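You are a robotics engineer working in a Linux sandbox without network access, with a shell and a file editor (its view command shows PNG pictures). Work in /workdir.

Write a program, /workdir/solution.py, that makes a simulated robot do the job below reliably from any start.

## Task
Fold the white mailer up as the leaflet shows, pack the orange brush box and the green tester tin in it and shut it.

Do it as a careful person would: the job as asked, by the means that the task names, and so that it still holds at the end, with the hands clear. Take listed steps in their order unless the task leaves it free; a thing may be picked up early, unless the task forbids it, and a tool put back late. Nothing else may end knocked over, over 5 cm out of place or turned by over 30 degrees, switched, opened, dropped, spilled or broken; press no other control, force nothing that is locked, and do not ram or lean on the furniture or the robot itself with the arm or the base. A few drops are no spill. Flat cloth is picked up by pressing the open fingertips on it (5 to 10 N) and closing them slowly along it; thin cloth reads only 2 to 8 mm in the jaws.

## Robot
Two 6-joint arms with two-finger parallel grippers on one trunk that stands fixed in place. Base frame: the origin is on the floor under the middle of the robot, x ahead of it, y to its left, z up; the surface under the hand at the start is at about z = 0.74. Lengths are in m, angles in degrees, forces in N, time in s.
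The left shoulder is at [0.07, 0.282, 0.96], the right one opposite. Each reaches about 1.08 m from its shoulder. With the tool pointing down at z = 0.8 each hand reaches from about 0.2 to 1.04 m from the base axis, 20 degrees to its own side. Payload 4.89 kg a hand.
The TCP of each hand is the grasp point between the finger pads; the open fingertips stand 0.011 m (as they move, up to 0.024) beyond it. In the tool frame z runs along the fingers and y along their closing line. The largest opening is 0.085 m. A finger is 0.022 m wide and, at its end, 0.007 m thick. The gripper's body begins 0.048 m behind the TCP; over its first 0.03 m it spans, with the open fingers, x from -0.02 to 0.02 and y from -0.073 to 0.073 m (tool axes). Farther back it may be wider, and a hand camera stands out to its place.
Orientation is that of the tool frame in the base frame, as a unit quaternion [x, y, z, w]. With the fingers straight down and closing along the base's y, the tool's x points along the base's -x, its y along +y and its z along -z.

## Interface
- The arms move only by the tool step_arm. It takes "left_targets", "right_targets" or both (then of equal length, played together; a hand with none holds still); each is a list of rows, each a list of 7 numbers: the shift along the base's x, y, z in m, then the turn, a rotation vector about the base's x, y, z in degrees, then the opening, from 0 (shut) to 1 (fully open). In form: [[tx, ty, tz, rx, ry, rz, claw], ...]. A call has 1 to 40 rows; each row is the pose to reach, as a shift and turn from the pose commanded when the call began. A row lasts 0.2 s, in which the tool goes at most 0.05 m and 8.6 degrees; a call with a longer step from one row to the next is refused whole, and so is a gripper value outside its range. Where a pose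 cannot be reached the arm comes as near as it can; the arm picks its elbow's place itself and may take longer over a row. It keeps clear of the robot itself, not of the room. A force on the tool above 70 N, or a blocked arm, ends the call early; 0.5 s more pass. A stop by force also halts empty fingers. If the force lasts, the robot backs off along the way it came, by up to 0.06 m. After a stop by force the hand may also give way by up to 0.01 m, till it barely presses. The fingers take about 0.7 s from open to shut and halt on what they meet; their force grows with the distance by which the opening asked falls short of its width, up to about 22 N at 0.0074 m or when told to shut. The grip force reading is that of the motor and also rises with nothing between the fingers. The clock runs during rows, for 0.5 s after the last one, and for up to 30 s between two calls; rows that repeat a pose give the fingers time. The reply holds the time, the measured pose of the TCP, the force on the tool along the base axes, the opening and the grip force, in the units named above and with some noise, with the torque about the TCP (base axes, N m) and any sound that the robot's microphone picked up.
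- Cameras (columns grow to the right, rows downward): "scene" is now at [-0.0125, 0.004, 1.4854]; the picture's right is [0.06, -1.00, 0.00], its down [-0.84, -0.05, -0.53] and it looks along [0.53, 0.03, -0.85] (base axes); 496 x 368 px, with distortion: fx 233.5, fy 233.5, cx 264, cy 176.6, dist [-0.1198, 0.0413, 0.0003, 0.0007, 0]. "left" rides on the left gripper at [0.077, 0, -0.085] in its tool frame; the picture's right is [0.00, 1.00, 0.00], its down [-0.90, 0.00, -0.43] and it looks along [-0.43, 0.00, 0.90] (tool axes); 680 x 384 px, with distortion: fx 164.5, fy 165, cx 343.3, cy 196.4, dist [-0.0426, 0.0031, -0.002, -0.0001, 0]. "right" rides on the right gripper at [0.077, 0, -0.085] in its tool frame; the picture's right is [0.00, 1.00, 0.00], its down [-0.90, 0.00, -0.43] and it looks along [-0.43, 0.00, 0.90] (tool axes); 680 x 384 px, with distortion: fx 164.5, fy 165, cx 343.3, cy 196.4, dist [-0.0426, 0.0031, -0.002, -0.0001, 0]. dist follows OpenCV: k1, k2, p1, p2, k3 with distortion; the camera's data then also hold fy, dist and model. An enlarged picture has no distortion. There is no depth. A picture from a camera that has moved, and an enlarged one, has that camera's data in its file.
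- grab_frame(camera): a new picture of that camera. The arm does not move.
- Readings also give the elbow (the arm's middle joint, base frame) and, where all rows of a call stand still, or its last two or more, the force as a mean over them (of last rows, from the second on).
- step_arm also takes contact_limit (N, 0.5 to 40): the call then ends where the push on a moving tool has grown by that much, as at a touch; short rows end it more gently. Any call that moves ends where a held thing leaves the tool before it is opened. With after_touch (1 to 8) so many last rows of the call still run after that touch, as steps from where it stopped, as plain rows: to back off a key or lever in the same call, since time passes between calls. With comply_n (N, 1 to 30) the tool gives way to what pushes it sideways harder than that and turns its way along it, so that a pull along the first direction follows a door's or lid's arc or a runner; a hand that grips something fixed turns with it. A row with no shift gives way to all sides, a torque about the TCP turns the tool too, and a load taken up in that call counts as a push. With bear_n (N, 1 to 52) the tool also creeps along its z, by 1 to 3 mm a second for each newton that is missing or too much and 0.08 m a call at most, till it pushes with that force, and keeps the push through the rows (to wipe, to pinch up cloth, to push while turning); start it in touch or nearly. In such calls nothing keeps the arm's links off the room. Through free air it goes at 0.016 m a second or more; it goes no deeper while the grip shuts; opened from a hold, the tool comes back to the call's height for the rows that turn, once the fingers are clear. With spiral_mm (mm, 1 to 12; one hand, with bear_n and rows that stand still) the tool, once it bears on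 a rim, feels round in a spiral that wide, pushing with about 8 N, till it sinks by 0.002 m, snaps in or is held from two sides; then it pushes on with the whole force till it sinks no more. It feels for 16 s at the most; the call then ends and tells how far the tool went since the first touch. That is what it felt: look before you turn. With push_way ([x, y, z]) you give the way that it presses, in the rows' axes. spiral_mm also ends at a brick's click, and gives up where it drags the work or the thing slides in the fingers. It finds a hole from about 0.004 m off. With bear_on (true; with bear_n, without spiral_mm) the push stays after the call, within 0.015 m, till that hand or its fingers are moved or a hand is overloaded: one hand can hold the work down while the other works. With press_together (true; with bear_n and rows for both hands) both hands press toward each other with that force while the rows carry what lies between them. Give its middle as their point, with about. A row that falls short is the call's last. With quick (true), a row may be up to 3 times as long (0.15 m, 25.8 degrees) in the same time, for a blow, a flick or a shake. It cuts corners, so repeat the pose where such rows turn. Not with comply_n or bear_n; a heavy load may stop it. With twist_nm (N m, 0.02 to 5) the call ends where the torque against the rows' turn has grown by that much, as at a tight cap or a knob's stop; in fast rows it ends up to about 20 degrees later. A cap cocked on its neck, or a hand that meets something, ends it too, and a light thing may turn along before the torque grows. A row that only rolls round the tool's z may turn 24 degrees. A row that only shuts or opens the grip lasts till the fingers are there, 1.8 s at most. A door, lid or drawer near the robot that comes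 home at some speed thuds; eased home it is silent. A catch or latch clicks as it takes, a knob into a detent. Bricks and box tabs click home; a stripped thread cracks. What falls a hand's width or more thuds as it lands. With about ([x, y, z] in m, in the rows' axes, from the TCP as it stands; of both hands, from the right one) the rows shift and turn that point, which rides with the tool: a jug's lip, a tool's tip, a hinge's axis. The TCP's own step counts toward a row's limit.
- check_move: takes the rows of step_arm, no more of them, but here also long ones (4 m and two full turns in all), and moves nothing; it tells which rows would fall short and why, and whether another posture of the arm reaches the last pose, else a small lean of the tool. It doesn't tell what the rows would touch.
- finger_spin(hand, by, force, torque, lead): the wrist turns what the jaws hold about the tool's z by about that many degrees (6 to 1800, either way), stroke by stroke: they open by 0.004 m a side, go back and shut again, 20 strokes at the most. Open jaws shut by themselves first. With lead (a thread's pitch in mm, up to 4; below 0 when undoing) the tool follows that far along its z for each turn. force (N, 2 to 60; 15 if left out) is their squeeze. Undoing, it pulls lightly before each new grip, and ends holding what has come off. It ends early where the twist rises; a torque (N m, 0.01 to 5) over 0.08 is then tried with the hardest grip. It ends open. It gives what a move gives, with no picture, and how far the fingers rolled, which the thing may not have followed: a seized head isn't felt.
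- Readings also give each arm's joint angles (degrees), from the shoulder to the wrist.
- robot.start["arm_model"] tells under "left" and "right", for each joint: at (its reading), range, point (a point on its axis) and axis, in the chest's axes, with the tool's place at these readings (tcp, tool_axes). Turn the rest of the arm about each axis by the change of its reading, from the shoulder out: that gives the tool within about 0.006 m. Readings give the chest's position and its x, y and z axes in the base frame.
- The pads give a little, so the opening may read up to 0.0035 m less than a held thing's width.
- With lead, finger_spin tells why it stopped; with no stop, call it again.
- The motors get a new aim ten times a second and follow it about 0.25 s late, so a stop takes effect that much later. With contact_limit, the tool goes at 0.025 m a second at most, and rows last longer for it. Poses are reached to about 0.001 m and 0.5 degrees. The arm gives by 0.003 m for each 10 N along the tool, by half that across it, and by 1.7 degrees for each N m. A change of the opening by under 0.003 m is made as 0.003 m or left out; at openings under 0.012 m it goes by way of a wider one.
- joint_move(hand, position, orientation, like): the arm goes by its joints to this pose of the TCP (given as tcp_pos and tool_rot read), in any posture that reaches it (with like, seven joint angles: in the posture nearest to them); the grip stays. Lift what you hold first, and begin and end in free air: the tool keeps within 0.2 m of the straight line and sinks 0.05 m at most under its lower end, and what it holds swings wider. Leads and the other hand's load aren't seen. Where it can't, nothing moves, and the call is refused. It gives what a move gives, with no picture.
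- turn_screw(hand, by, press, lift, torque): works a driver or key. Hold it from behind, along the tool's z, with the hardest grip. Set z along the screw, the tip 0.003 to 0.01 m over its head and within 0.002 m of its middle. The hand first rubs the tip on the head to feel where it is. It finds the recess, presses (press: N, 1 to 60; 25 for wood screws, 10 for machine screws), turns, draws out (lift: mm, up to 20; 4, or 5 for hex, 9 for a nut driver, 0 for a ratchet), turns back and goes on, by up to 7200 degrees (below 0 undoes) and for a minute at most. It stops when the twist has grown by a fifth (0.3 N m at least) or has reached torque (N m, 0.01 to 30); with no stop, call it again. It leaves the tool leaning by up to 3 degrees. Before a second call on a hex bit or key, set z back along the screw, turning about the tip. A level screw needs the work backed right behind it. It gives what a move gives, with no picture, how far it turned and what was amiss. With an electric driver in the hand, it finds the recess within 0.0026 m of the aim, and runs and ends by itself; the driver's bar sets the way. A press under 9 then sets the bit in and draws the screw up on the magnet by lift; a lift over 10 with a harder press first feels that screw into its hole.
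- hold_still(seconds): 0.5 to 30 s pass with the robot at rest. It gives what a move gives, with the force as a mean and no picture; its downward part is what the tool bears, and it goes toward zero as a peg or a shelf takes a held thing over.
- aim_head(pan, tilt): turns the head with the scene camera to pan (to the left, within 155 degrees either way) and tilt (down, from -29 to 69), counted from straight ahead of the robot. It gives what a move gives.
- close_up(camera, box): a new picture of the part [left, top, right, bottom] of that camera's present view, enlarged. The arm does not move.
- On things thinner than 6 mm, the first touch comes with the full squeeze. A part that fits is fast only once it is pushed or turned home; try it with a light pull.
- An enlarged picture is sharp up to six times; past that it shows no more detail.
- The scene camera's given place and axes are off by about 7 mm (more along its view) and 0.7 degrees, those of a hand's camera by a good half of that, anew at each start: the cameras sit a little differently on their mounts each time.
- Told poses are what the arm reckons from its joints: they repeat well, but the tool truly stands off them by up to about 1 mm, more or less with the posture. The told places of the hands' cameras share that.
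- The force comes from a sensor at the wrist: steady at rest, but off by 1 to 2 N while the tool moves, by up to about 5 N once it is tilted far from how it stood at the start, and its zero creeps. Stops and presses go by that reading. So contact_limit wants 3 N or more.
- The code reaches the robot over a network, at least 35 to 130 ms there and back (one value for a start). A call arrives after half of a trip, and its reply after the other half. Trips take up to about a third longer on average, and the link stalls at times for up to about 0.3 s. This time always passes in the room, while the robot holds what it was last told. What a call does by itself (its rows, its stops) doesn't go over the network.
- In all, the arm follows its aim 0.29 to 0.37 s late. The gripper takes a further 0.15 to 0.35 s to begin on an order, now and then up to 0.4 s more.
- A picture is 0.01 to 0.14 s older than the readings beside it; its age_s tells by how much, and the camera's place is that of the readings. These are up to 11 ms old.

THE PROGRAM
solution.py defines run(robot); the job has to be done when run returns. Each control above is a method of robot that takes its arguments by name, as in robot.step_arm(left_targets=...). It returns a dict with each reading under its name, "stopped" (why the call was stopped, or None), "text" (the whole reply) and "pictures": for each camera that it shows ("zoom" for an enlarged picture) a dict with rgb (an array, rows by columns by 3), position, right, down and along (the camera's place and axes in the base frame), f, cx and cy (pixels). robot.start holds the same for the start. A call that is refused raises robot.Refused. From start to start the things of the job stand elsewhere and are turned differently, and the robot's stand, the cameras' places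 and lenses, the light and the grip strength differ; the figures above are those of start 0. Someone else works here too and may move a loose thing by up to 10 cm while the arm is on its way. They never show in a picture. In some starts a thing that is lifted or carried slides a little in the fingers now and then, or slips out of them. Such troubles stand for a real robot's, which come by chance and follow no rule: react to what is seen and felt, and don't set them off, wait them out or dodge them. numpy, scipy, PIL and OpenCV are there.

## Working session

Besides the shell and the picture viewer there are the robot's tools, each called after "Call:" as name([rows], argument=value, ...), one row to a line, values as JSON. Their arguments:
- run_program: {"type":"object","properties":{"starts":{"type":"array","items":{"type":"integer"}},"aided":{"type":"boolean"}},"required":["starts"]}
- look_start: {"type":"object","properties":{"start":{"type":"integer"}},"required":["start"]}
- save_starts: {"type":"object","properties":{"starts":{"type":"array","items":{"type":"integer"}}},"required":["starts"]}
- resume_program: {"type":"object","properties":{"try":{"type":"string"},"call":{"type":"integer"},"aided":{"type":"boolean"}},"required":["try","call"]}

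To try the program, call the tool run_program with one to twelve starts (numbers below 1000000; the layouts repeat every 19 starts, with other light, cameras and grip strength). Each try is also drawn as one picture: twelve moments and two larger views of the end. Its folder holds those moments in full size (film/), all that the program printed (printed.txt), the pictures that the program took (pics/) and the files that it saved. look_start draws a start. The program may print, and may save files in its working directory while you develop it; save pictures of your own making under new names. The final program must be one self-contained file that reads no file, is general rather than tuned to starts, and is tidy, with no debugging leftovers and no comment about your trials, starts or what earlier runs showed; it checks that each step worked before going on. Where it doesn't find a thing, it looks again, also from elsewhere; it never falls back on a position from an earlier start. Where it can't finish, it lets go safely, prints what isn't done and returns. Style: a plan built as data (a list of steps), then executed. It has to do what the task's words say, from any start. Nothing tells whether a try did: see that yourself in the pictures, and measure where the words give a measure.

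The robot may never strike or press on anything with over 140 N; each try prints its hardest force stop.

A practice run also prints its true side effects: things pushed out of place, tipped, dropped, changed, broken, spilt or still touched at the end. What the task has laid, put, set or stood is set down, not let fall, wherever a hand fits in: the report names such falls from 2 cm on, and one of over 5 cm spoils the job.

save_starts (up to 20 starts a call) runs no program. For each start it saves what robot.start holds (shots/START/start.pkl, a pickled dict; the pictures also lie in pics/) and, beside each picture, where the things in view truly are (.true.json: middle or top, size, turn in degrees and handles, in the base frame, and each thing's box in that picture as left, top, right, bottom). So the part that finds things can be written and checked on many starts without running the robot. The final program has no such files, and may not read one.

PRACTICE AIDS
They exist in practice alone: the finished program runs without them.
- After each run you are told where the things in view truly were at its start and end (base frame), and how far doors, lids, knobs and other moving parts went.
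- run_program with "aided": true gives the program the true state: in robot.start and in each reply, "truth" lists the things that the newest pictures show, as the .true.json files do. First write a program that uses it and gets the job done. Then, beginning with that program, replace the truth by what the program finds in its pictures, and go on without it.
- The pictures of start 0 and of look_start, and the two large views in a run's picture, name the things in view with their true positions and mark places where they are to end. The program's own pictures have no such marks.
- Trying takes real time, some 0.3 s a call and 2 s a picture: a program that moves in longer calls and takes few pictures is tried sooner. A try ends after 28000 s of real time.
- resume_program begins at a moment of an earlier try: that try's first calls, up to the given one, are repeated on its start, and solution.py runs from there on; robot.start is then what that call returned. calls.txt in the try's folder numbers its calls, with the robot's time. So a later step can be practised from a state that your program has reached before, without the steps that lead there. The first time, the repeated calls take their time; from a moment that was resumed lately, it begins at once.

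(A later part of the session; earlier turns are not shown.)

```bash
cd /workdir/src; ls -la; wc -l *.py; cat build.py
```

```text
total 65420
drwxr-xr-x 2 agent agent    4096 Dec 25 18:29 .
drwxr-xr-x 9 agent agent    4096 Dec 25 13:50 ..
-rw-r--r-- 1 agent agent    4156 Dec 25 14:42 a_geo.py
-rw-r--r-- 1 agent agent 5174528 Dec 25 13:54 avg.npy
-rw-r--r-- 1 agent agent    5711 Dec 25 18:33 b_arms.py
-rwxr-xr-x 1 agent agent     911 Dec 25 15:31 build.py
-rw-r--r-- 1 agent agent    4048 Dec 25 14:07 c_card.py
-rw-r--r-- 1 agent agent 3238590 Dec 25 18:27 cache_0.pkl
-rw-r--r-- 1 agent agent 3238590 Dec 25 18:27 cache_1.pkl
-rw-r--r-- 1 agent agent 3238590 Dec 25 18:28 cache_10.pkl
-rw-r--r-- 1 agent agent 3238590 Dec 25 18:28 cache_11.pkl
-rw-r--r-- 1 agent agent 3238590 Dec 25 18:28 cache_12.pkl
-rw-r--r-- 1 agent agent 3238590 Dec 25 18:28 cache_13.pkl
-rw-r--r-- 1 agent agent 3238666 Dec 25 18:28 cache_14.pkl
-rw-r--r-- 1 agent agent 3238590 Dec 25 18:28 cache_15.pkl
-rw-r--r-- 1 agent agent 3238590 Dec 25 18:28 cache_16.pkl
-rw-r--r-- 1 agent agent 3238590 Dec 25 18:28 cache_17.pkl
-rw-r--r-- 1 agent agent 3238590 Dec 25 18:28 cache_18.pkl
-rw-r--r-- 1 agent agent 3238590 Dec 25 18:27 cache_2.pkl
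-rw-r--r-- 1 agent agent 3238590 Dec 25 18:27 cache_3.pkl
-rw-r--r-- 1 agent agent 3238590 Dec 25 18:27 cache_4.pkl
-rw-r--r-- 1 agent agent 3238590 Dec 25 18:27 cache_5.pkl
-rw-r--r-- 1 agent agent 3238590 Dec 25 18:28 cache_6.pkl
-rw-r--r-- 1 agent agent 3238590 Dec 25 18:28 cache_7.pkl
-rw-r--r-- 1 agent agent 3238590 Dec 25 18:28 cache_8.pkl
-rw-r--r-- 1 agent agent 3238590 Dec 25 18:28 cache_9.pkl
-rw-r--r-- 1 agent agent    2005 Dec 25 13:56 cal.pkl
-rw-r--r-- 1 agent agent   14655 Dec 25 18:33 d_view.py
-rw-r--r-- 1 agent agent    5846 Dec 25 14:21 e_things.py
-rw-r--r-- 1 agent agent    4992 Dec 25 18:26 f_table.py
-rw-r--r-- 1 agent agent    5449 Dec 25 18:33 g_poses.py
-rw-r--r-- 1 agent agent   10346 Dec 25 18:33 h_layout.py
-rw-r--r-- 1 agent agent    1315 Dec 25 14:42 i_eyes.py
-rw-r--r-- 1 agent agent   26506 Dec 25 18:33 j_job.py
-rw-r--r-- 1 agent agent    2565 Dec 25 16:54 k_run.py
-rw-r--r-- 1 agent agent     522 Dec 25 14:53 ld.py
-rwxr-xr-x 1 agent agent      93 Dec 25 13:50 mk.sh
-rw-r--r-- 1 agent agent    2874 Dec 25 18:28 spots.pkl
-rw-r--r-- 1 agent agent     880 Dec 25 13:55 t1.py
-rw-r--r-- 1 agent agent     381 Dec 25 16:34 t10.py
-rw-r--r-- 1 agent agent     616 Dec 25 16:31 t11.py
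-rw-r--r-- 1 agent agent     254 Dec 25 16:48 t12.py
-rw-r--r-- 1 agent agent    1571 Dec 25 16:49 t13.py
-rw-r--r-- 1 agent agent     682 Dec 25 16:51 t14.py
-rw-r--r-- 1 agent agent    2239 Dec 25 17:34 t15.py
-rw-r--r-- 1 agent agent     577 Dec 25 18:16 t16.py
-rw-r--r-- 1 agent agent     728 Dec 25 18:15 t17.py
-rw-r--r-- 1 agent agent    1661 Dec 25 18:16 t18.py
-rw-r--r-- 1 agent agent    1266 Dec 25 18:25 t19.py
-rw-r--r-- 1 agent agent     495 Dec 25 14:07 t2.py
-rw-r--r-- 1 agent agent     533 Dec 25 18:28 t20.py
-rw-r--r-- 1 agent agent     453 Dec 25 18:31 t21.py
-rw-r--r-- 1 agent agent    1104 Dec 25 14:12 t3.py
-rw-r--r-- 1 agent agent     832 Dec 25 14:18 t4.py
-rw-r--r-- 1 agent agent     833 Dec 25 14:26 t5.py
-rw-r--r-- 1 agent agent    1055 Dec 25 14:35 t6.py
-rw-r--r-- 1 agent agent    2788 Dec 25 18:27 t7.py
-rw-r--r-- 1 agent agent     621 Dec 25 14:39 t8.py
-rw-r--r-- 1 agent agent     913 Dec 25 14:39 t9.py
-rw-r--r-- 1 agent agent    2682 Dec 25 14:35 t_common.py
-rw-r--r-- 1 agent agent     752 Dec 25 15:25 x1.py
-rw-r--r-- 1 agent agent    1193 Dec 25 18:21 x2.py
-rw-r--r-- 1 agent agent    1338 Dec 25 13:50 x_collect.py
-rw-r--r-- 1 agent agent    8834 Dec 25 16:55 z_dev.py
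   129 a_geo.py
   125 b_arms.py
    13 build.py
    92 c_card.py
   284 d_view.py
   118 e_things.py
    86 f_table.py
   115 g_poses.py
   187 h_layout.py
    33 i_eyes.py
   522 j_job.py
    66 k_run.py
    10 ld.py
    13 t1.py
     5 t10.py
     6 t11.py
     3 t12.py
    25 t13.py
    16 t14.py
    32 t15.py
     9 t16.py
    11 t17.py
    21 t18.py
    22 t19.py
    10 t2.py
    10 t20.py
     7 t21.py
    17 t3.py
    14 t4.py
    13 t5.py
    13 t6.py
    31 t7.py
    12 t8.py
    15 t9.py
    41 t_common.py
    11 x1.py
    17 x2.py
    24 x_collect.py
   117 z_dev.py
  2295 total
#!/usr/bin/env python3
"""build.py [final] | [cheat] [last=N] [from=RUNPREFIX:STEP] [extra=file]"""
import sys,glob,pickle,py_compile
a=dict((x.split('=')+[True])[:2] for x in sys.argv[1:])
src=''.join(open(f).read() for f in sorted(glob.glob('/workdir/src/[a-p]_*.py')))
if 'final' not in a:
    res=None
    if 'from' in a:
        r,k=a['from'].split(':'); d=glob.glob('/workdir/runs/'+r+'*')[0]; D=pickle.load(open(glob.glob(d+'/**/data.pkl',recursive=True)[0],'rb'))
        n,S=D['states'][int(k)]; res=(int(k),S,D['blob']); print(d,'call',n)
    src+='\nCHEAT=%s; LAST=%s; SNAP=%s\nRESUME=%s\n'%('cheat' in a,a.get('last',99),a.get('snap',()),repr(res).replace('np.float64','float'))+open('/workdir/src/z_dev.py').read()
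    if 'extra' in a: src+=open(a['extra']).read()
open('/workdir/solution.py','w').write(src); py_compile.compile('/workdir/solution.py',doraise=True); print(src.count('\n'),'lines')
```

```bash
cd /workdir/src; cat j_job.py
```

```text
# ---------------------------------------------------------------- the job

class Job:
    """What the robot knows of the mailer and the things, and the skills that it works them with."""

    def __init__(self, robot):
        self.robot, self.arms, self.eyes = robot, Arms(robot, TABLE_HEIGHT), Eyes(robot)
        self.mailer, self.angles, self.things, self.packed = None, {}, {}, set()
        self.layout = None

    # ---- finding

    def survey(self):
        """Find the blank, feel the table's height, set the cameras right and map the table."""
        for hand in HANDS:
            self.arms.rest(hand)
        self.mailer = self.find_blank()
        self.things = {thing: self.find(thing) for thing in (BRUSH, TIN)}
        self.mailer = Frame(*self.mailer.place, self.feel_table())
        self.set_cameras()
        self.things = {thing: self.find(thing) for thing in self.things}
        self.layout = Layout(Table(self.eyes.view("scene"), self.mailer, self.things), self.mailer, self.robot.start)

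    def find_blank(self):
        middle = Frame(470, -40, -90, TABLE_HEIGHT)
        for pan, tilt in ((0, 56), (20, 50), (-20, 50), (0, 64)):
            view = self.eyes.aim(pan, tilt)
            blank = find_mailer(view, card_cues(view, middle.origin), middle, {}, 340, 180)
            view = self.eyes.zoom(blank.to_base(FLAT_RIM), 50)
            cues = card_cues(view, blank.to_base(60 * V))
            blank = find_mailer(view, cues, blank, {}, 20, 3)
            if np.mean(edge_support(view, cues, blank, {}, 3)[RIM_CUT] > 0) > 0.6:
                return blank
        raise Trouble("the white mailer is nowhere to be seen")

    def feel_table(self):
        """The table's height, from a touch on the blank where no thing lies."""
        places = self.mailer.to_base([[0, 0, 0], [0, 80, 0], [0, 160, 0]])
        place = max(places, key=lambda place: min(
            130, *(np.linalg.norm(place - frame.origin) for frame in self.things.values())))
        hand = "left" if place[1] > 0 else "right"
        self.arms.frame = Frame(*place[:2], -90, place[2])
        touch = Pose(0 * Z, tool())
        self.arms.come(hand, touch.by(z=35))
        if not self.arms.move(hand, touch.by(z=-30), step=2, contact_limit=3):
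            raise Trouble("no table is felt under the blank")
        self.arms.bear(hand, 3, -Z)
        height = self.arms.measured(hand).tip[2] - CARD
        self.arms.rest(hand)
        return height

    def set_cameras(self):
        views = [("scene", self.eyes.zoom(self.mailer.to_base(FLAT_RIM), 50))]
        x, y, z = self.mailer.to_base(60 * V)
        self.arms.frame = Frame(np.clip(x, 400, 560), np.clip(y, -50, 50), -90, z)
        for hand in HANDS:
            for u, height, camera in ((150, 150, -90), (0, 110, -20), (-100, 150, -90), (0, 110, -160)):
                pose = Pose([u, 0, height], tool(camera=camera), FULL_OPENING).of(hand)
                (self.arms.come if u > 0 else self.arms.travel)(hand, pose)
                views.append((hand, self.eyes.view(hand)))
            self.arms.rest(hand)
        views.append(("scene", self.eyes.zoom(self.mailer.to_base(FLAT_RIM), 50)))
        mailer, fixes, agreement = calibrate(views, self.mailer)
        if agreement < 0.55:
            raise Trouble("the pictures of the blank do not agree")
        self.mailer, self.eyes.fixes = mailer, fixes

    def sights(self, thing):
        """Views in which to seek a thing, each with the point to seek around and how far."""
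        height = self.mailer.origin[2]
        last = self.things[thing].origin if thing in self.things else np.array([520, -40, height])
        if thing in self.things:
            yield self.eyes.zoom(last[None], 150), last, 120
        yield self.eyes.view("scene"), np.array([520, -40, height]), 480
        quarters = sorted((np.array([x, y, height]) for x in (420, 640) for y in (180, -280)),
                          key=lambda quarter: np.linalg.norm(quarter - last))
        for quarter in quarters:
            yield self.eyes.zoom(quarter[None], 200), quarter, 250
        for quarter in quarters:
            self.arms.frame = Frame(min(quarter[0], 600), quarter[1], -90, height)
            yield self.view_from("left" if quarter[1] > 0 else "right", Pose(TRAVEL_HEIGHT * Z, tool(), FULL_OPENING)), quarter, 280

    def find(self, thing):
        for view, around, reach in self.sights(thing):
            frame = find_thing(view, thing, around, reach)
            if frame:
                return frame
        raise Trouble(f"the {thing.name} is nowhere to be seen")

    def card_points(self, unfolded=()):
        """Points all over the mailer as it is folded now, or with these panels laid open."""
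        turns, shifts = fold({**self.angles, **dict.fromkeys(unfolded, 0)})
        flat = np.array([[u, v, 0] for u in range(-195, 196, 15) for v in range(-105, 260, 15)])
        owner = np.concatenate([panel_at(flat), RIM_PANEL])
        points = np.einsum("nij,nj->ni", turns[owner], np.vstack([flat, RIM_POINTS])) + shifts[owner]
        return self.mailer.to_base(points[owner >= 0])

    def look(self, *doubtful):
        """Bring the mailer's place and folds up to date; gives how far it has moved."""
        def read(margin, reach, turn):
            view = self.eyes.zoom(np.vstack([self.card_points(), self.card_points(doubtful)]), margin)
            frame, angles, seen = read_mailer(view, self.mailer, self.angles, doubtful, reach, turn)
            found = seen > (0.6 if gap_between(self.mailer, frame) < 8 else 0.75)
            if found:
                self.mailer, self.angles, self.arms.frame = frame, angles, frame
            return found

        before, close = self.mailer, (40, 60, 15)
        if read(*close) or ((read(170, 140, 45) or read(400, 320, 180)) and read(*close)):
            return gap_between(before, self.mailer)
        raise Trouble("the mailer does not look as it should")

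    def view_from(self, hand, pose):
        self.arms.come(hand, pose.of(hand))
        view = self.eyes.view(hand)
        self.arms.rest(hand)
        return view

    # ---- checking

    def is_folded(self, wanted):
        """Whether these panels stand at least at these angles."""
        self.look(*wanted)
        return all(self.angles[name] >= least for name, least in wanted.items())

    def is_locked(self, hand):
        """A side wall springs back by a third unless its tabs hold it."""
        locked = self.is_folded({f"{hand} outer": 84})
        if locked:
            self.angles.update({f"{hand} top": 90, f"{hand} inner": 90})
        return locked

    def is_packed(self, thing):
        self.look()
        frame = find_thing(self.view_from("right", LOOK_INSIDE), thing, self.mailer.to_base(CARD * Z), 75)
        self.packed.discard(thing)
        if not frame or (np.abs(self.mailer.from_base(frame.origin)[:2]) > (70, 45)).any():
            return False
        self.things[thing] = frame
        self.packed.add(thing)
        v = self.mailer.from_base(frame.to_base(thing.outline))[:, 1]
        return v.max() < -7 if thing is BRUSH else v.min() > -35

    def is_shut(self, least):
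        """From the head, a lid that has sprung up looks much like a shut one, so a hand looks from the side."""
        self.look("lid")
        view = self.view_from("right", LOOK_AT_LID)
        self.angles = seek_fold(view, card_cues(view, self.mailer.origin), self.mailer, self.angles, "lid")
        return self.angles["lid"] >= least

    # ---- the things

    def pick_up(self, thing, hand, grip):
        """Lift the thing a little; gives the hand's pose in the frame of the thing as it then lies in the fingers."""
        arms, expected = self.arms, self.things[thing]
        arms.frame = expected
        arms.come(hand, grip.by(z=42))
        for _ in range(3):
            before = self.things[thing]
            arms.frame = self.things[thing] = self.seen_from(hand, thing, before, 130)
            if gap_between(expected, arms.frame) > 40:
                raise Trouble(f"the {thing.name} has been moved")
            arms.travel(hand, grip.by(z=36))
            if gap_between(before, arms.frame) < 6:
                break
        arms.travel(hand, grip.by(z=19))
        if arms.move(hand, grip, step=4, contact_limit=5):
            raise Trouble(f"the fingers met something beside the {thing.name}")
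        arms.grasp(hand, thing.width - 7, thing.width - 5, thing.width + 3)
        held = arms.at(hand)
        arms.move(hand, held.by(z=25), step=10)
        lifted = Frame(*arms.frame.place, arms.frame.origin[2] + 25)
        if gap_between(lifted, self.seen_from(hand, thing, lifted, 60)) > 12:
            raise Trouble(f"the {thing.name} is not held by its middle")
        return held

    def seen_from(self, hand, thing, expected, reach):
        """The thing's frame as this hand's camera shows it, turned as nearly as can be like the one expected."""
        seen = find_thing(self.eyes.view(hand), thing, expected.origin, reach)
        if not seen:
            raise Trouble(f"the {hand} hand does not see the {thing.name}")
        turn = 0 if thing is TIN else wrap(seen.yaw - expected.yaw, 180)
        return Frame(*seen.origin[:2], expected.yaw + turn, expected.origin[2])

    def lower(self, hand, pose):
        """Lower what the hand holds toward that pose; tells whether it then stands there."""
        self.arms.move(hand, pose.by(z=-4), step=4, contact_limit=3)
        return self.arms.felt(hand).tip[2] < pose.tip[2] + 13

    def obstacles(self, thing):
        others = [frame.to_base(other.outline + other.height * Z) for other, frame in self.things.items()
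                  if other is not thing]
        return np.vstack([self.card_points(), *others])

    def park(self, thing, shapes):
        """Take the thing off these shapes."""
        layout, frame = self.layout, self.things[thing]
        shapes = shapes + [other_frame.to_base(rectangle(other.length / 2 + 25, -other.width / 2 - 25, other.width / 2 + 25))
                           for other, other_frame in self.things.items() if other is not thing]
        choices = []
        for hand in HANDS:
            taking, grip = layout.best_grip(thing, frame, hand, self.obstacles(thing))
            setting, spot = layout.parking(thing, frame, hand, grip, layout.table.room(shapes))
            choices.append((taking + setting, hand, grip, spot))
        _, hand, grip, spot = min(choices)
        card = self.card_points()
        way = np.linspace(frame.origin, spot.origin, 20)
        crossed = np.linalg.norm((card[:, None] - way)[..., :2], axis=-1).min(1) < thing.length / 2 + 25
        held = self.pick_up(thing, hand, grip)
        lifted = held.by(z=25 + (card[crossed, 2] - frame.origin[2]).max(initial=0))
        self.arms.move(hand, lifted, step=20)
        self.arms.frame = self.things[thing] = spot
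        self.arms.move(hand, lifted, step=15, turn=5)
        self.arms.move(hand, held.by(z=25), step=15)
        self.lower(hand, held)
        self.arms.release(hand, thing.width + 22)
        self.arms.rest(hand)

    def clear_way(self, stage):
        shapes = self.layout.swept(self.mailer, stage)
        room = self.layout.table.room(shapes)
        for thing in self.things.keys() - self.packed:
            self.things[thing] = self.find(thing)
        for thing in (BRUSH, TIN):
            if thing not in self.packed and self.layout.table.top.read(room, self.things[thing].to_base(thing.outline)).min() < 5:
                self.park(thing, shapes)
        self.arms.frame = self.mailer

    def put_in(self, thing, v, opening):
        """Lay the thing on the mailer's floor at that v."""
        arms = self.arms
        frame = self.things[thing] = self.things[thing] if thing in self.packed else self.find(thing)
        choices = [(*self.layout.best_grip(thing, frame, hand, self.obstacles(thing)), hand) for hand in HANDS]
        _, grip, hand = min(choices, key=lambda choice: choice[0])
        held = self.pick_up(thing, hand, grip)
        arms.frame = self.mailer
        lifted, laid = arms.at(hand), thing_grip(thing).of(hand).opened(held.opening).by(v=v, z=CARD)
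        if thing not in self.packed:
            side = math.copysign(1, lifted.tip[0])
            beside = laid.by(u=side * (110 + thing.length / 2), v=-8)
            arms.move(hand, lifted.by(u=side * max(0, 190 - side * lifted.tip[0])), beside.by(u=side * 45, z=25), step=20, turn=6)
            self.look()
            arms.move(hand, beside.by(u=side * 20, z=25), beside.by(z=66), laid.by(v=-8, z=66), step=15)
        arms.move(hand, laid.by(z=55), step=10)
        carried = self.mailer.to_base([0, v, CARD + 55])
        seen = find_thing(self.eyes.view(hand), thing, carried, 25)
        if seen:
            laid = laid.by(*self.mailer.axes.T @ (carried - seen.origin) * (1, thing is TIN, 0))
        arms.move(hand, laid.by(z=55), step=10)
        self.set_down(hand, laid, opening)
        self.packed.add(thing)
        arms.move(hand, arms.at(hand).by(v=-5, z=50), arms.at(hand).by(v=-35, z=90), step=15)
        arms.rest(hand)

    def pack_brush(self):
        """The fingers fit in only around the middle, so the brush box is laid there and pushed forward."""
        if BRUSH not in self.packed or self.mailer.from_base(self.things[BRUSH].to_base(BRUSH.outline))[:, 1].max() > 14:
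            self.put_in(BRUSH, -11, 40)
        self.approach("right", BEHIND_BRUSH.by(v=-60, z=90))
        self.follow("right", BEHIND_BRUSH.by(v=-10, z=60), BEHIND_BRUSH.by(z=16), step=15)
        if self.follow("right", BEHIND_BRUSH, step=4, contact_limit=4):
            raise Trouble("the fingers do not get behind the brush box")
        self.follow("right", BEHIND_BRUSH.by(v=-25), step=3)
        self.follow("right", BEHIND_BRUSH.by(v=-18), BEHIND_BRUSH.by(v=-45, z=90), step=15)
        self.arms.rest("right")

    def pack_tin(self):
        self.put_in(TIN, 20, 66)

    # ---- holding and moving the mailer

    def withdraw(self, hand, u=0, v=0, z=0):
        """Step away, u counted toward the hand's own side, and go to rest."""
        self.arms.move(hand, self.arms.at(hand).by(SIDE[hand] * u, v, z), step=15)
        self.arms.rest(hand)

    def approach(self, hand, *path):
        """Come close to the mailer and make sure that it is still there."""
        self.arms.come(hand, *(pose.of(hand) for pose in path))
        if self.look() > 8:
            raise Trouble("the mailer has been moved")

    def follow(self, hand, *path, **options):
        return self.arms.move(hand, *(pose.of(hand) for pose in path), **options)

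    def hold_down(self, hand, pose, force):
        self.approach(hand, pose.by(z=25))
        self.follow(hand, pose.by(z=3), step=8)
        self.arms.bear(hand, force, -Z, bear_on=True)

    def pinch(self, hand, pose):
        self.follow(hand, pose, step=15)
        self.arms.grasp(hand, 0, CARD / 2, 3 * CARD)
        return pose.opened(0)

    def grip_front(self, hand):
        boxed = self.angles.get(f"{hand} outer", 0) > 80
        pose = front_grip(self.angles["front"], boxed)
        self.approach(hand, pose.by(u=100, v=-40, z=110), pose.by(v=-8, z=70), pose.by(z=45))
        return self.pinch(hand, pose)

    def release_front(self, hand):
        self.arms.release(hand, 26)
        self.arms.move(hand, self.arms.at(hand).by(z=45), self.arms.at(hand).by(v=-25, z=65), step=15)
        self.withdraw(hand, u=100, v=-10, z=30)

    def grip_lid(self, hand, height=130):
        pose = lid_grip(self.angles["back"], height)
        self.approach(hand, pose.back(110))
        self.pinch(hand, pose)
        self.tilt_lid(hand, 90, height)

    def tilt_lid(self, hand, angle, height=130):
        self.follow(hand, lid_grip(angle, height).opened(0), step=4, turn=2)

    def release_lid(self, hand):
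        self.arms.release(hand, 44)
        self.arms.move(hand, self.arms.at(hand).back(110), step=15)
        self.arms.rest(hand)

    def carry_mailer(self, stage):
        """Take the mailer by its front wall toward its spot, a quarter turn at a time."""
        path = [self.mailer, *self.layout.carry_path(self.mailer, stage)[:9]]
        hand = min(HANDS, key=lambda hand: sum(self.layout.grip_cost(frame, hand, front_grip(85).of(hand)) for frame in path))
        grip = self.grip_front(hand).of(hand)
        lifted = [self.mailer.pose_from_base(frame.pose_to_base(grip.by(z=2))) for frame in [self.mailer, *path[1:]]]
        self.arms.move(hand, *lifted, lifted[-1].by(z=-2), step=10, turn=3)
        self.arms.frame = self.mailer = path[-1]
        self.release_front(hand)

    def prepare(self, stage):
        """See to it that nothing is in the way and, while it has a wall to be held by, that the mailer is at its spot."""
        for _ in range(5):
            self.look()
            if not stage:
                return
            fixed = self.angles.get("front", 0) < 60 or self.angles.get("lid", 0) > 20
            placed = self.layout.accepts(stage, self.mailer) or fixed
            self.clear_way(stage)
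            if placed:
                return
            self.carry_mailer(stage)
        raise Trouble("the mailer does not come to its place")

    # ---- folding

    def raise_front(self):
        """Ride a fingertip up the front wall's edge, then push the wall over far enough to stay up."""
        arms, cost = self.arms, partial(self.layout.grip_cost, self.mailer)
        hand = min(HANDS, key=lambda hand: cost(hand, FRONT_EDGE.of(hand)) + cost(OTHER[hand], FLOOR_HOLD.of(OTHER[hand]))
                   + SIDE[hand] * (self.mailer.axes @ FRONT_EDGE.tip)[1])
        self.hold_down(OTHER[hand], FLOOR_HOLD, 35)
        angle = self.angles.get("front", 0)
        arms.come(hand, FRONT_EDGE.by(v=-3, z=12).of(hand))
        if angle < 8:
            self.follow(hand, FRONT_EDGE.by(z=4), step=8)
            self.follow(hand, FRONT_EDGE.by(z=-4), step=1, contact_limit=3)
            arms.bear(hand, 4, V, *[arms.at(hand).by(z=0.3)] * 7)
            arms.bear(hand, 11, V)
            self.ride_edge(hand, 0, 30, 11)
            arms.move(hand, arms.at(hand).by(v=-14))
            self.follow(hand, FRONT_EDGE.by(v=-3, z=12), step=8)
            angle = 11.5
        self.follow(hand, FRONT_EDGE.by(v=52 - 53 * cos(angle), z=np.clip(53 * sin(angle) - 9, 1.5, 28)), step=8)
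        if angle < 40:
            arms.bear(hand, 4, V)
            self.ride_edge(hand, angle, 46, 5)
        self.follow(hand, *(Pose([25, v, z], tool()) for v, z in ((-60, 28), (-34, 28), (-27.5, 24))), step=4)
        arms.wait(10)
        self.follow(hand, Pose([25, -34, 30], tool()), Pose([25, -85, 45], tool()), step=10)
        self.withdraw(hand, v=-10, z=30)
        self.withdraw(OTHER[hand], z=25)
        self.angles.update({"front": 85, "left front ear": -7, "right front ear": -7})

    def ride_edge(self, hand, start, end, force):
        here = self.arms.at(hand)
        self.arms.bear(hand, force, V, *(here.by(v=53 * (cos(start) - cos(angle)), z=53 * (sin(angle) - sin(start)))
                                         for angle in np.arange(start + 2.3, end, 2.3)))

    def lift_lid(self):
        """Tip the mailer by its front wall, get the other hand under the lid and swing that up."""
        grip = self.grip_front("right")
        self.arms.come("left", LID_WEDGE.by(u=95, v=25, z=50).of("left"))
        self.follow("right", grip.turned(V, 17, 197 * U), step=4, turn=2)
        self.follow("left", LID_WEDGE.by(u=85, v=22), LID_WEDGE, step=10)
        self.follow("right", grip, step=4, turn=2)
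        self.arms.release("right", 26)
        self.follow("right", grip.opened(26).by(z=50), MIDDLE_HOLD.by(z=75), MIDDLE_HOLD.by(z=25), step=20)
        self.follow("right", MIDDLE_HOLD.by(z=3), step=8)
        self.arms.bear("right", 20, -Z, bear_on=True)
        self.bend_back(15, 100)
        self.withdraw("right", v=-15, z=75)

    def stand_back(self):
        self.hold_down("right", SIDE_HOLD, 25)
        start = max(self.angles["back"] - 10, 15)
        self.arms.come("left", lid_push(start).by(u=130).of("left"), lid_push(start).of("left"))
        self.bend_back(start, 150)
        self.withdraw("right", z=25)

    def bend_back(self, start, end):
        """Push the lid over to that angle; the back wall springs back by a good two fifths."""
        self.follow("left", *map(lid_push, [*np.arange(start, end, 15), end]), step=8)
        self.arms.wait(10)
        self.angles["back"] = 0.57 * end
        self.follow("left", *map(lid_push, np.linspace(end, self.angles["back"] - 20, 7)), step=15)
        self.withdraw("left", u=130)

    def fold_ears(self, hand):
        self.grip_front(OTHER[hand])
        self.arms.come(hand, ear_push(-1, -25).by(u=35, z=10).of(hand))
        for end, name in ((-1, "front"), (1, "back")):
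            self.follow(hand, ear_push(end, -25).by(u=35, z=5), ear_push(end, -25), step=20)
            self.follow(hand, *(ear_push(end, angle) for angle in range(0, 151, 15)), step=6)
            self.arms.wait(6)
            self.follow(hand, *(ear_push(end, angle) for angle in range(135, 59, -15)), ear_push(end, 60).by(u=45, z=5), step=10)
            self.angles[f"{hand} {name} ear"] = 86
        self.withdraw(hand, u=30, z=30)
        self.release_front(OTHER[hand])

    def fold_side(self, hand):
        """Stand the side up, roll its inner wall over the ears and press its two tabs home."""
        arms, other, clicks = self.arms, OTHER[hand], self.arms.clicks
        self.grip_lid(other)
        if self.angles.get(f"{hand} inner", 0) < 40:
            self.raise_side(hand)
            self.follow(hand, *map(side_roll, range(15, 91, 15)), step=3, turn=3)
        else:
            arms.come(hand, side_roll(90).by(u=50, z=40).of(hand))
            self.follow(hand, side_roll(90).by(u=50, z=-4), side_roll(90).by(u=15, z=-4), side_roll(90), step=5)
        self.follow(hand, *map(side_roll, (100, 110, 120, 135, 150, 160)), step=3, turn=3)
        pinch = side_roll(180)
        pinch = Pose([83.4, *pinch.tip[1:]], pinch.axes)
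        self.follow(hand, side_roll(170), pinch.opened(8), *[pinch] * 7, step=2)
        self.follow(hand, *[pinch.opened(35)] * 4, pinch.opened(35).by(z=60))
        self.angles.update({f"{hand} outer": 90, f"{hand} top": 90, f"{hand} inner": 90, "back": 89, "front": 89})
        if arms.clicks < clicks + 2:
            self.follow(hand, WALL_SEAT.by(z=25), WALL_SEAT.by(z=2), step=15)
        for force in (5, 10, 15):
            if arms.clicks < clicks + 2:
                arms.bear(hand, force, -Z)
        arms.move(hand, arms.at(hand).at_height(90))
        self.withdraw(hand, u=100, v=-35, z=30)
        self.release_lid(other)

    def raise_side(self, hand):
        """Tip the mailer by its lid to get a finger under the side, and stand that up."""
        other = OTHER[hand]
        pivot = 86 if self.angles.get(f"{other} outer", 0) > 80 else 197
        self.arms.come(hand, SIDE_WEDGE.by(u=49, z=32).of(hand))
        upright = lid_grip(90).opened(0)
        self.follow(other, upright.turned(V, math.degrees(36 / (197 + pivot)), pivot * U), step=4, turn=2)
        self.follow(hand, SIDE_WEDGE.by(u=34), SIDE_WEDGE, step=10)
        self.follow(other, upright, step=4, turn=2)
        self.tilt_lid(other, 78)
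        self.follow(hand, *(side_push(angle, 45 * (angle > 60)) for angle in range(15, 91, 15)), step=6)
        self.tilt_lid(other, 90)

    def fold_flap(self):
        self.grip_lid("left", 112)
        self.arms.come("right", flap_push(-25).by(u=60, z=45), flap_push(-25))
        self.follow("right", *map(flap_push, range(0, 106, 15)), step=5)
        self.arms.wait(6)
        self.follow("right", *map(flap_push, range(90, 29, -15)), step=10)
        self.withdraw("right", u=130, z=20)
        self.release_lid("left")
        self.angles["flap"] = 58

    def fold_wing(self, hand):
        self.grip_front(OTHER[hand])
        self.arms.come(hand, wing_push(-25).by(u=70, z=30).of(hand), wing_push(-25).of(hand))
        self.follow(hand, *map(wing_push, [*range(0, 170, 15), 172]), step=5)
        self.arms.wait(6)
        self.follow(hand, *map(wing_push, range(165, 59, -15)), step=10)
        self.withdraw(hand, u=100, z=40)
        self.release_front(OTHER[hand])
        self.angles[f"{hand} wing"] = 90

    def tuck_lid(self):
        """Draw the lid down by its flap, so that the flap slips in behind the front wall."""
        self.approach("left", BACKSTOP.by(u=120, v=35, z=40))
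        self.follow("left", BACKSTOP.by(v=15), step=20)
        self.follow("left", BACKSTOP, step=5)
        lid, flap = max(self.angles.get("lid", 0), 0), self.angles["flap"]
        start = flap_tuck(lid, flap - 12)
        self.arms.come("right", start.by(z=40), start)
        self.follow("right", *(flap_tuck(max(lid - 2, np.interp(angle, [65, 76, 85, 97, 108, 112], [0, 15, 30, 45, 55, 60])), angle)
                               for angle in range(64, 113, 4)), step=4)
        self.follow("right", flap_tuck(64, 112), flap_tuck(68, 112), step=3)
        self.follow("right", lid_lower(69, -10, 58), lid_lower(71, 0, 68), step=2, turn=2)
        self.follow("right", *(lid_lower(angle, 0, 68) for angle in (75, 80, 85, 89)), step=2)
        self.arms.wait(6)
        self.withdraw("right", z=40)
        self.follow("left", BACKSTOP.by(v=20))
        self.withdraw("left", u=120, v=10, z=60)
        self.angles.update({"lid": 87, "flap": 93})

    def press_lid(self):
        self.approach("right", LID_PRESS.by(z=25))
        self.follow("right", LID_PRESS.by(z=8), LID_PRESS.by(z=-1.5), LID_PRESS, step=2)
        self.arms.wait(6)
        self.withdraw("right", z=40)
        self.angles.update({"lid": 90, "flap": 90})

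    # ---- when a step goes wrong

    def let_go(self):
        """Set down or release whatever is held, and take both hands away."""
        arms = self.arms
        loads, arms.loads = arms.loads, {}
        for hand in HANDS:
            arms.adopt(hand)
        for hand in sorted(HANDS, key=lambda hand: hand in loads):
            if hand in loads and arms.opening(hand) > 15:
                arms.move(hand, arms.at(hand).at_height(4), step=4, contact_limit=3)
            if hand in loads:
                arms.release(hand, min(FULL_OPENING, arms.opening(hand) + 14))
            if arms.at(hand).tip[2] < TRAVEL_HEIGHT - 5:
                arms.move(hand, arms.at(hand).back(90), step=10)
            arms.rest(hand)
```

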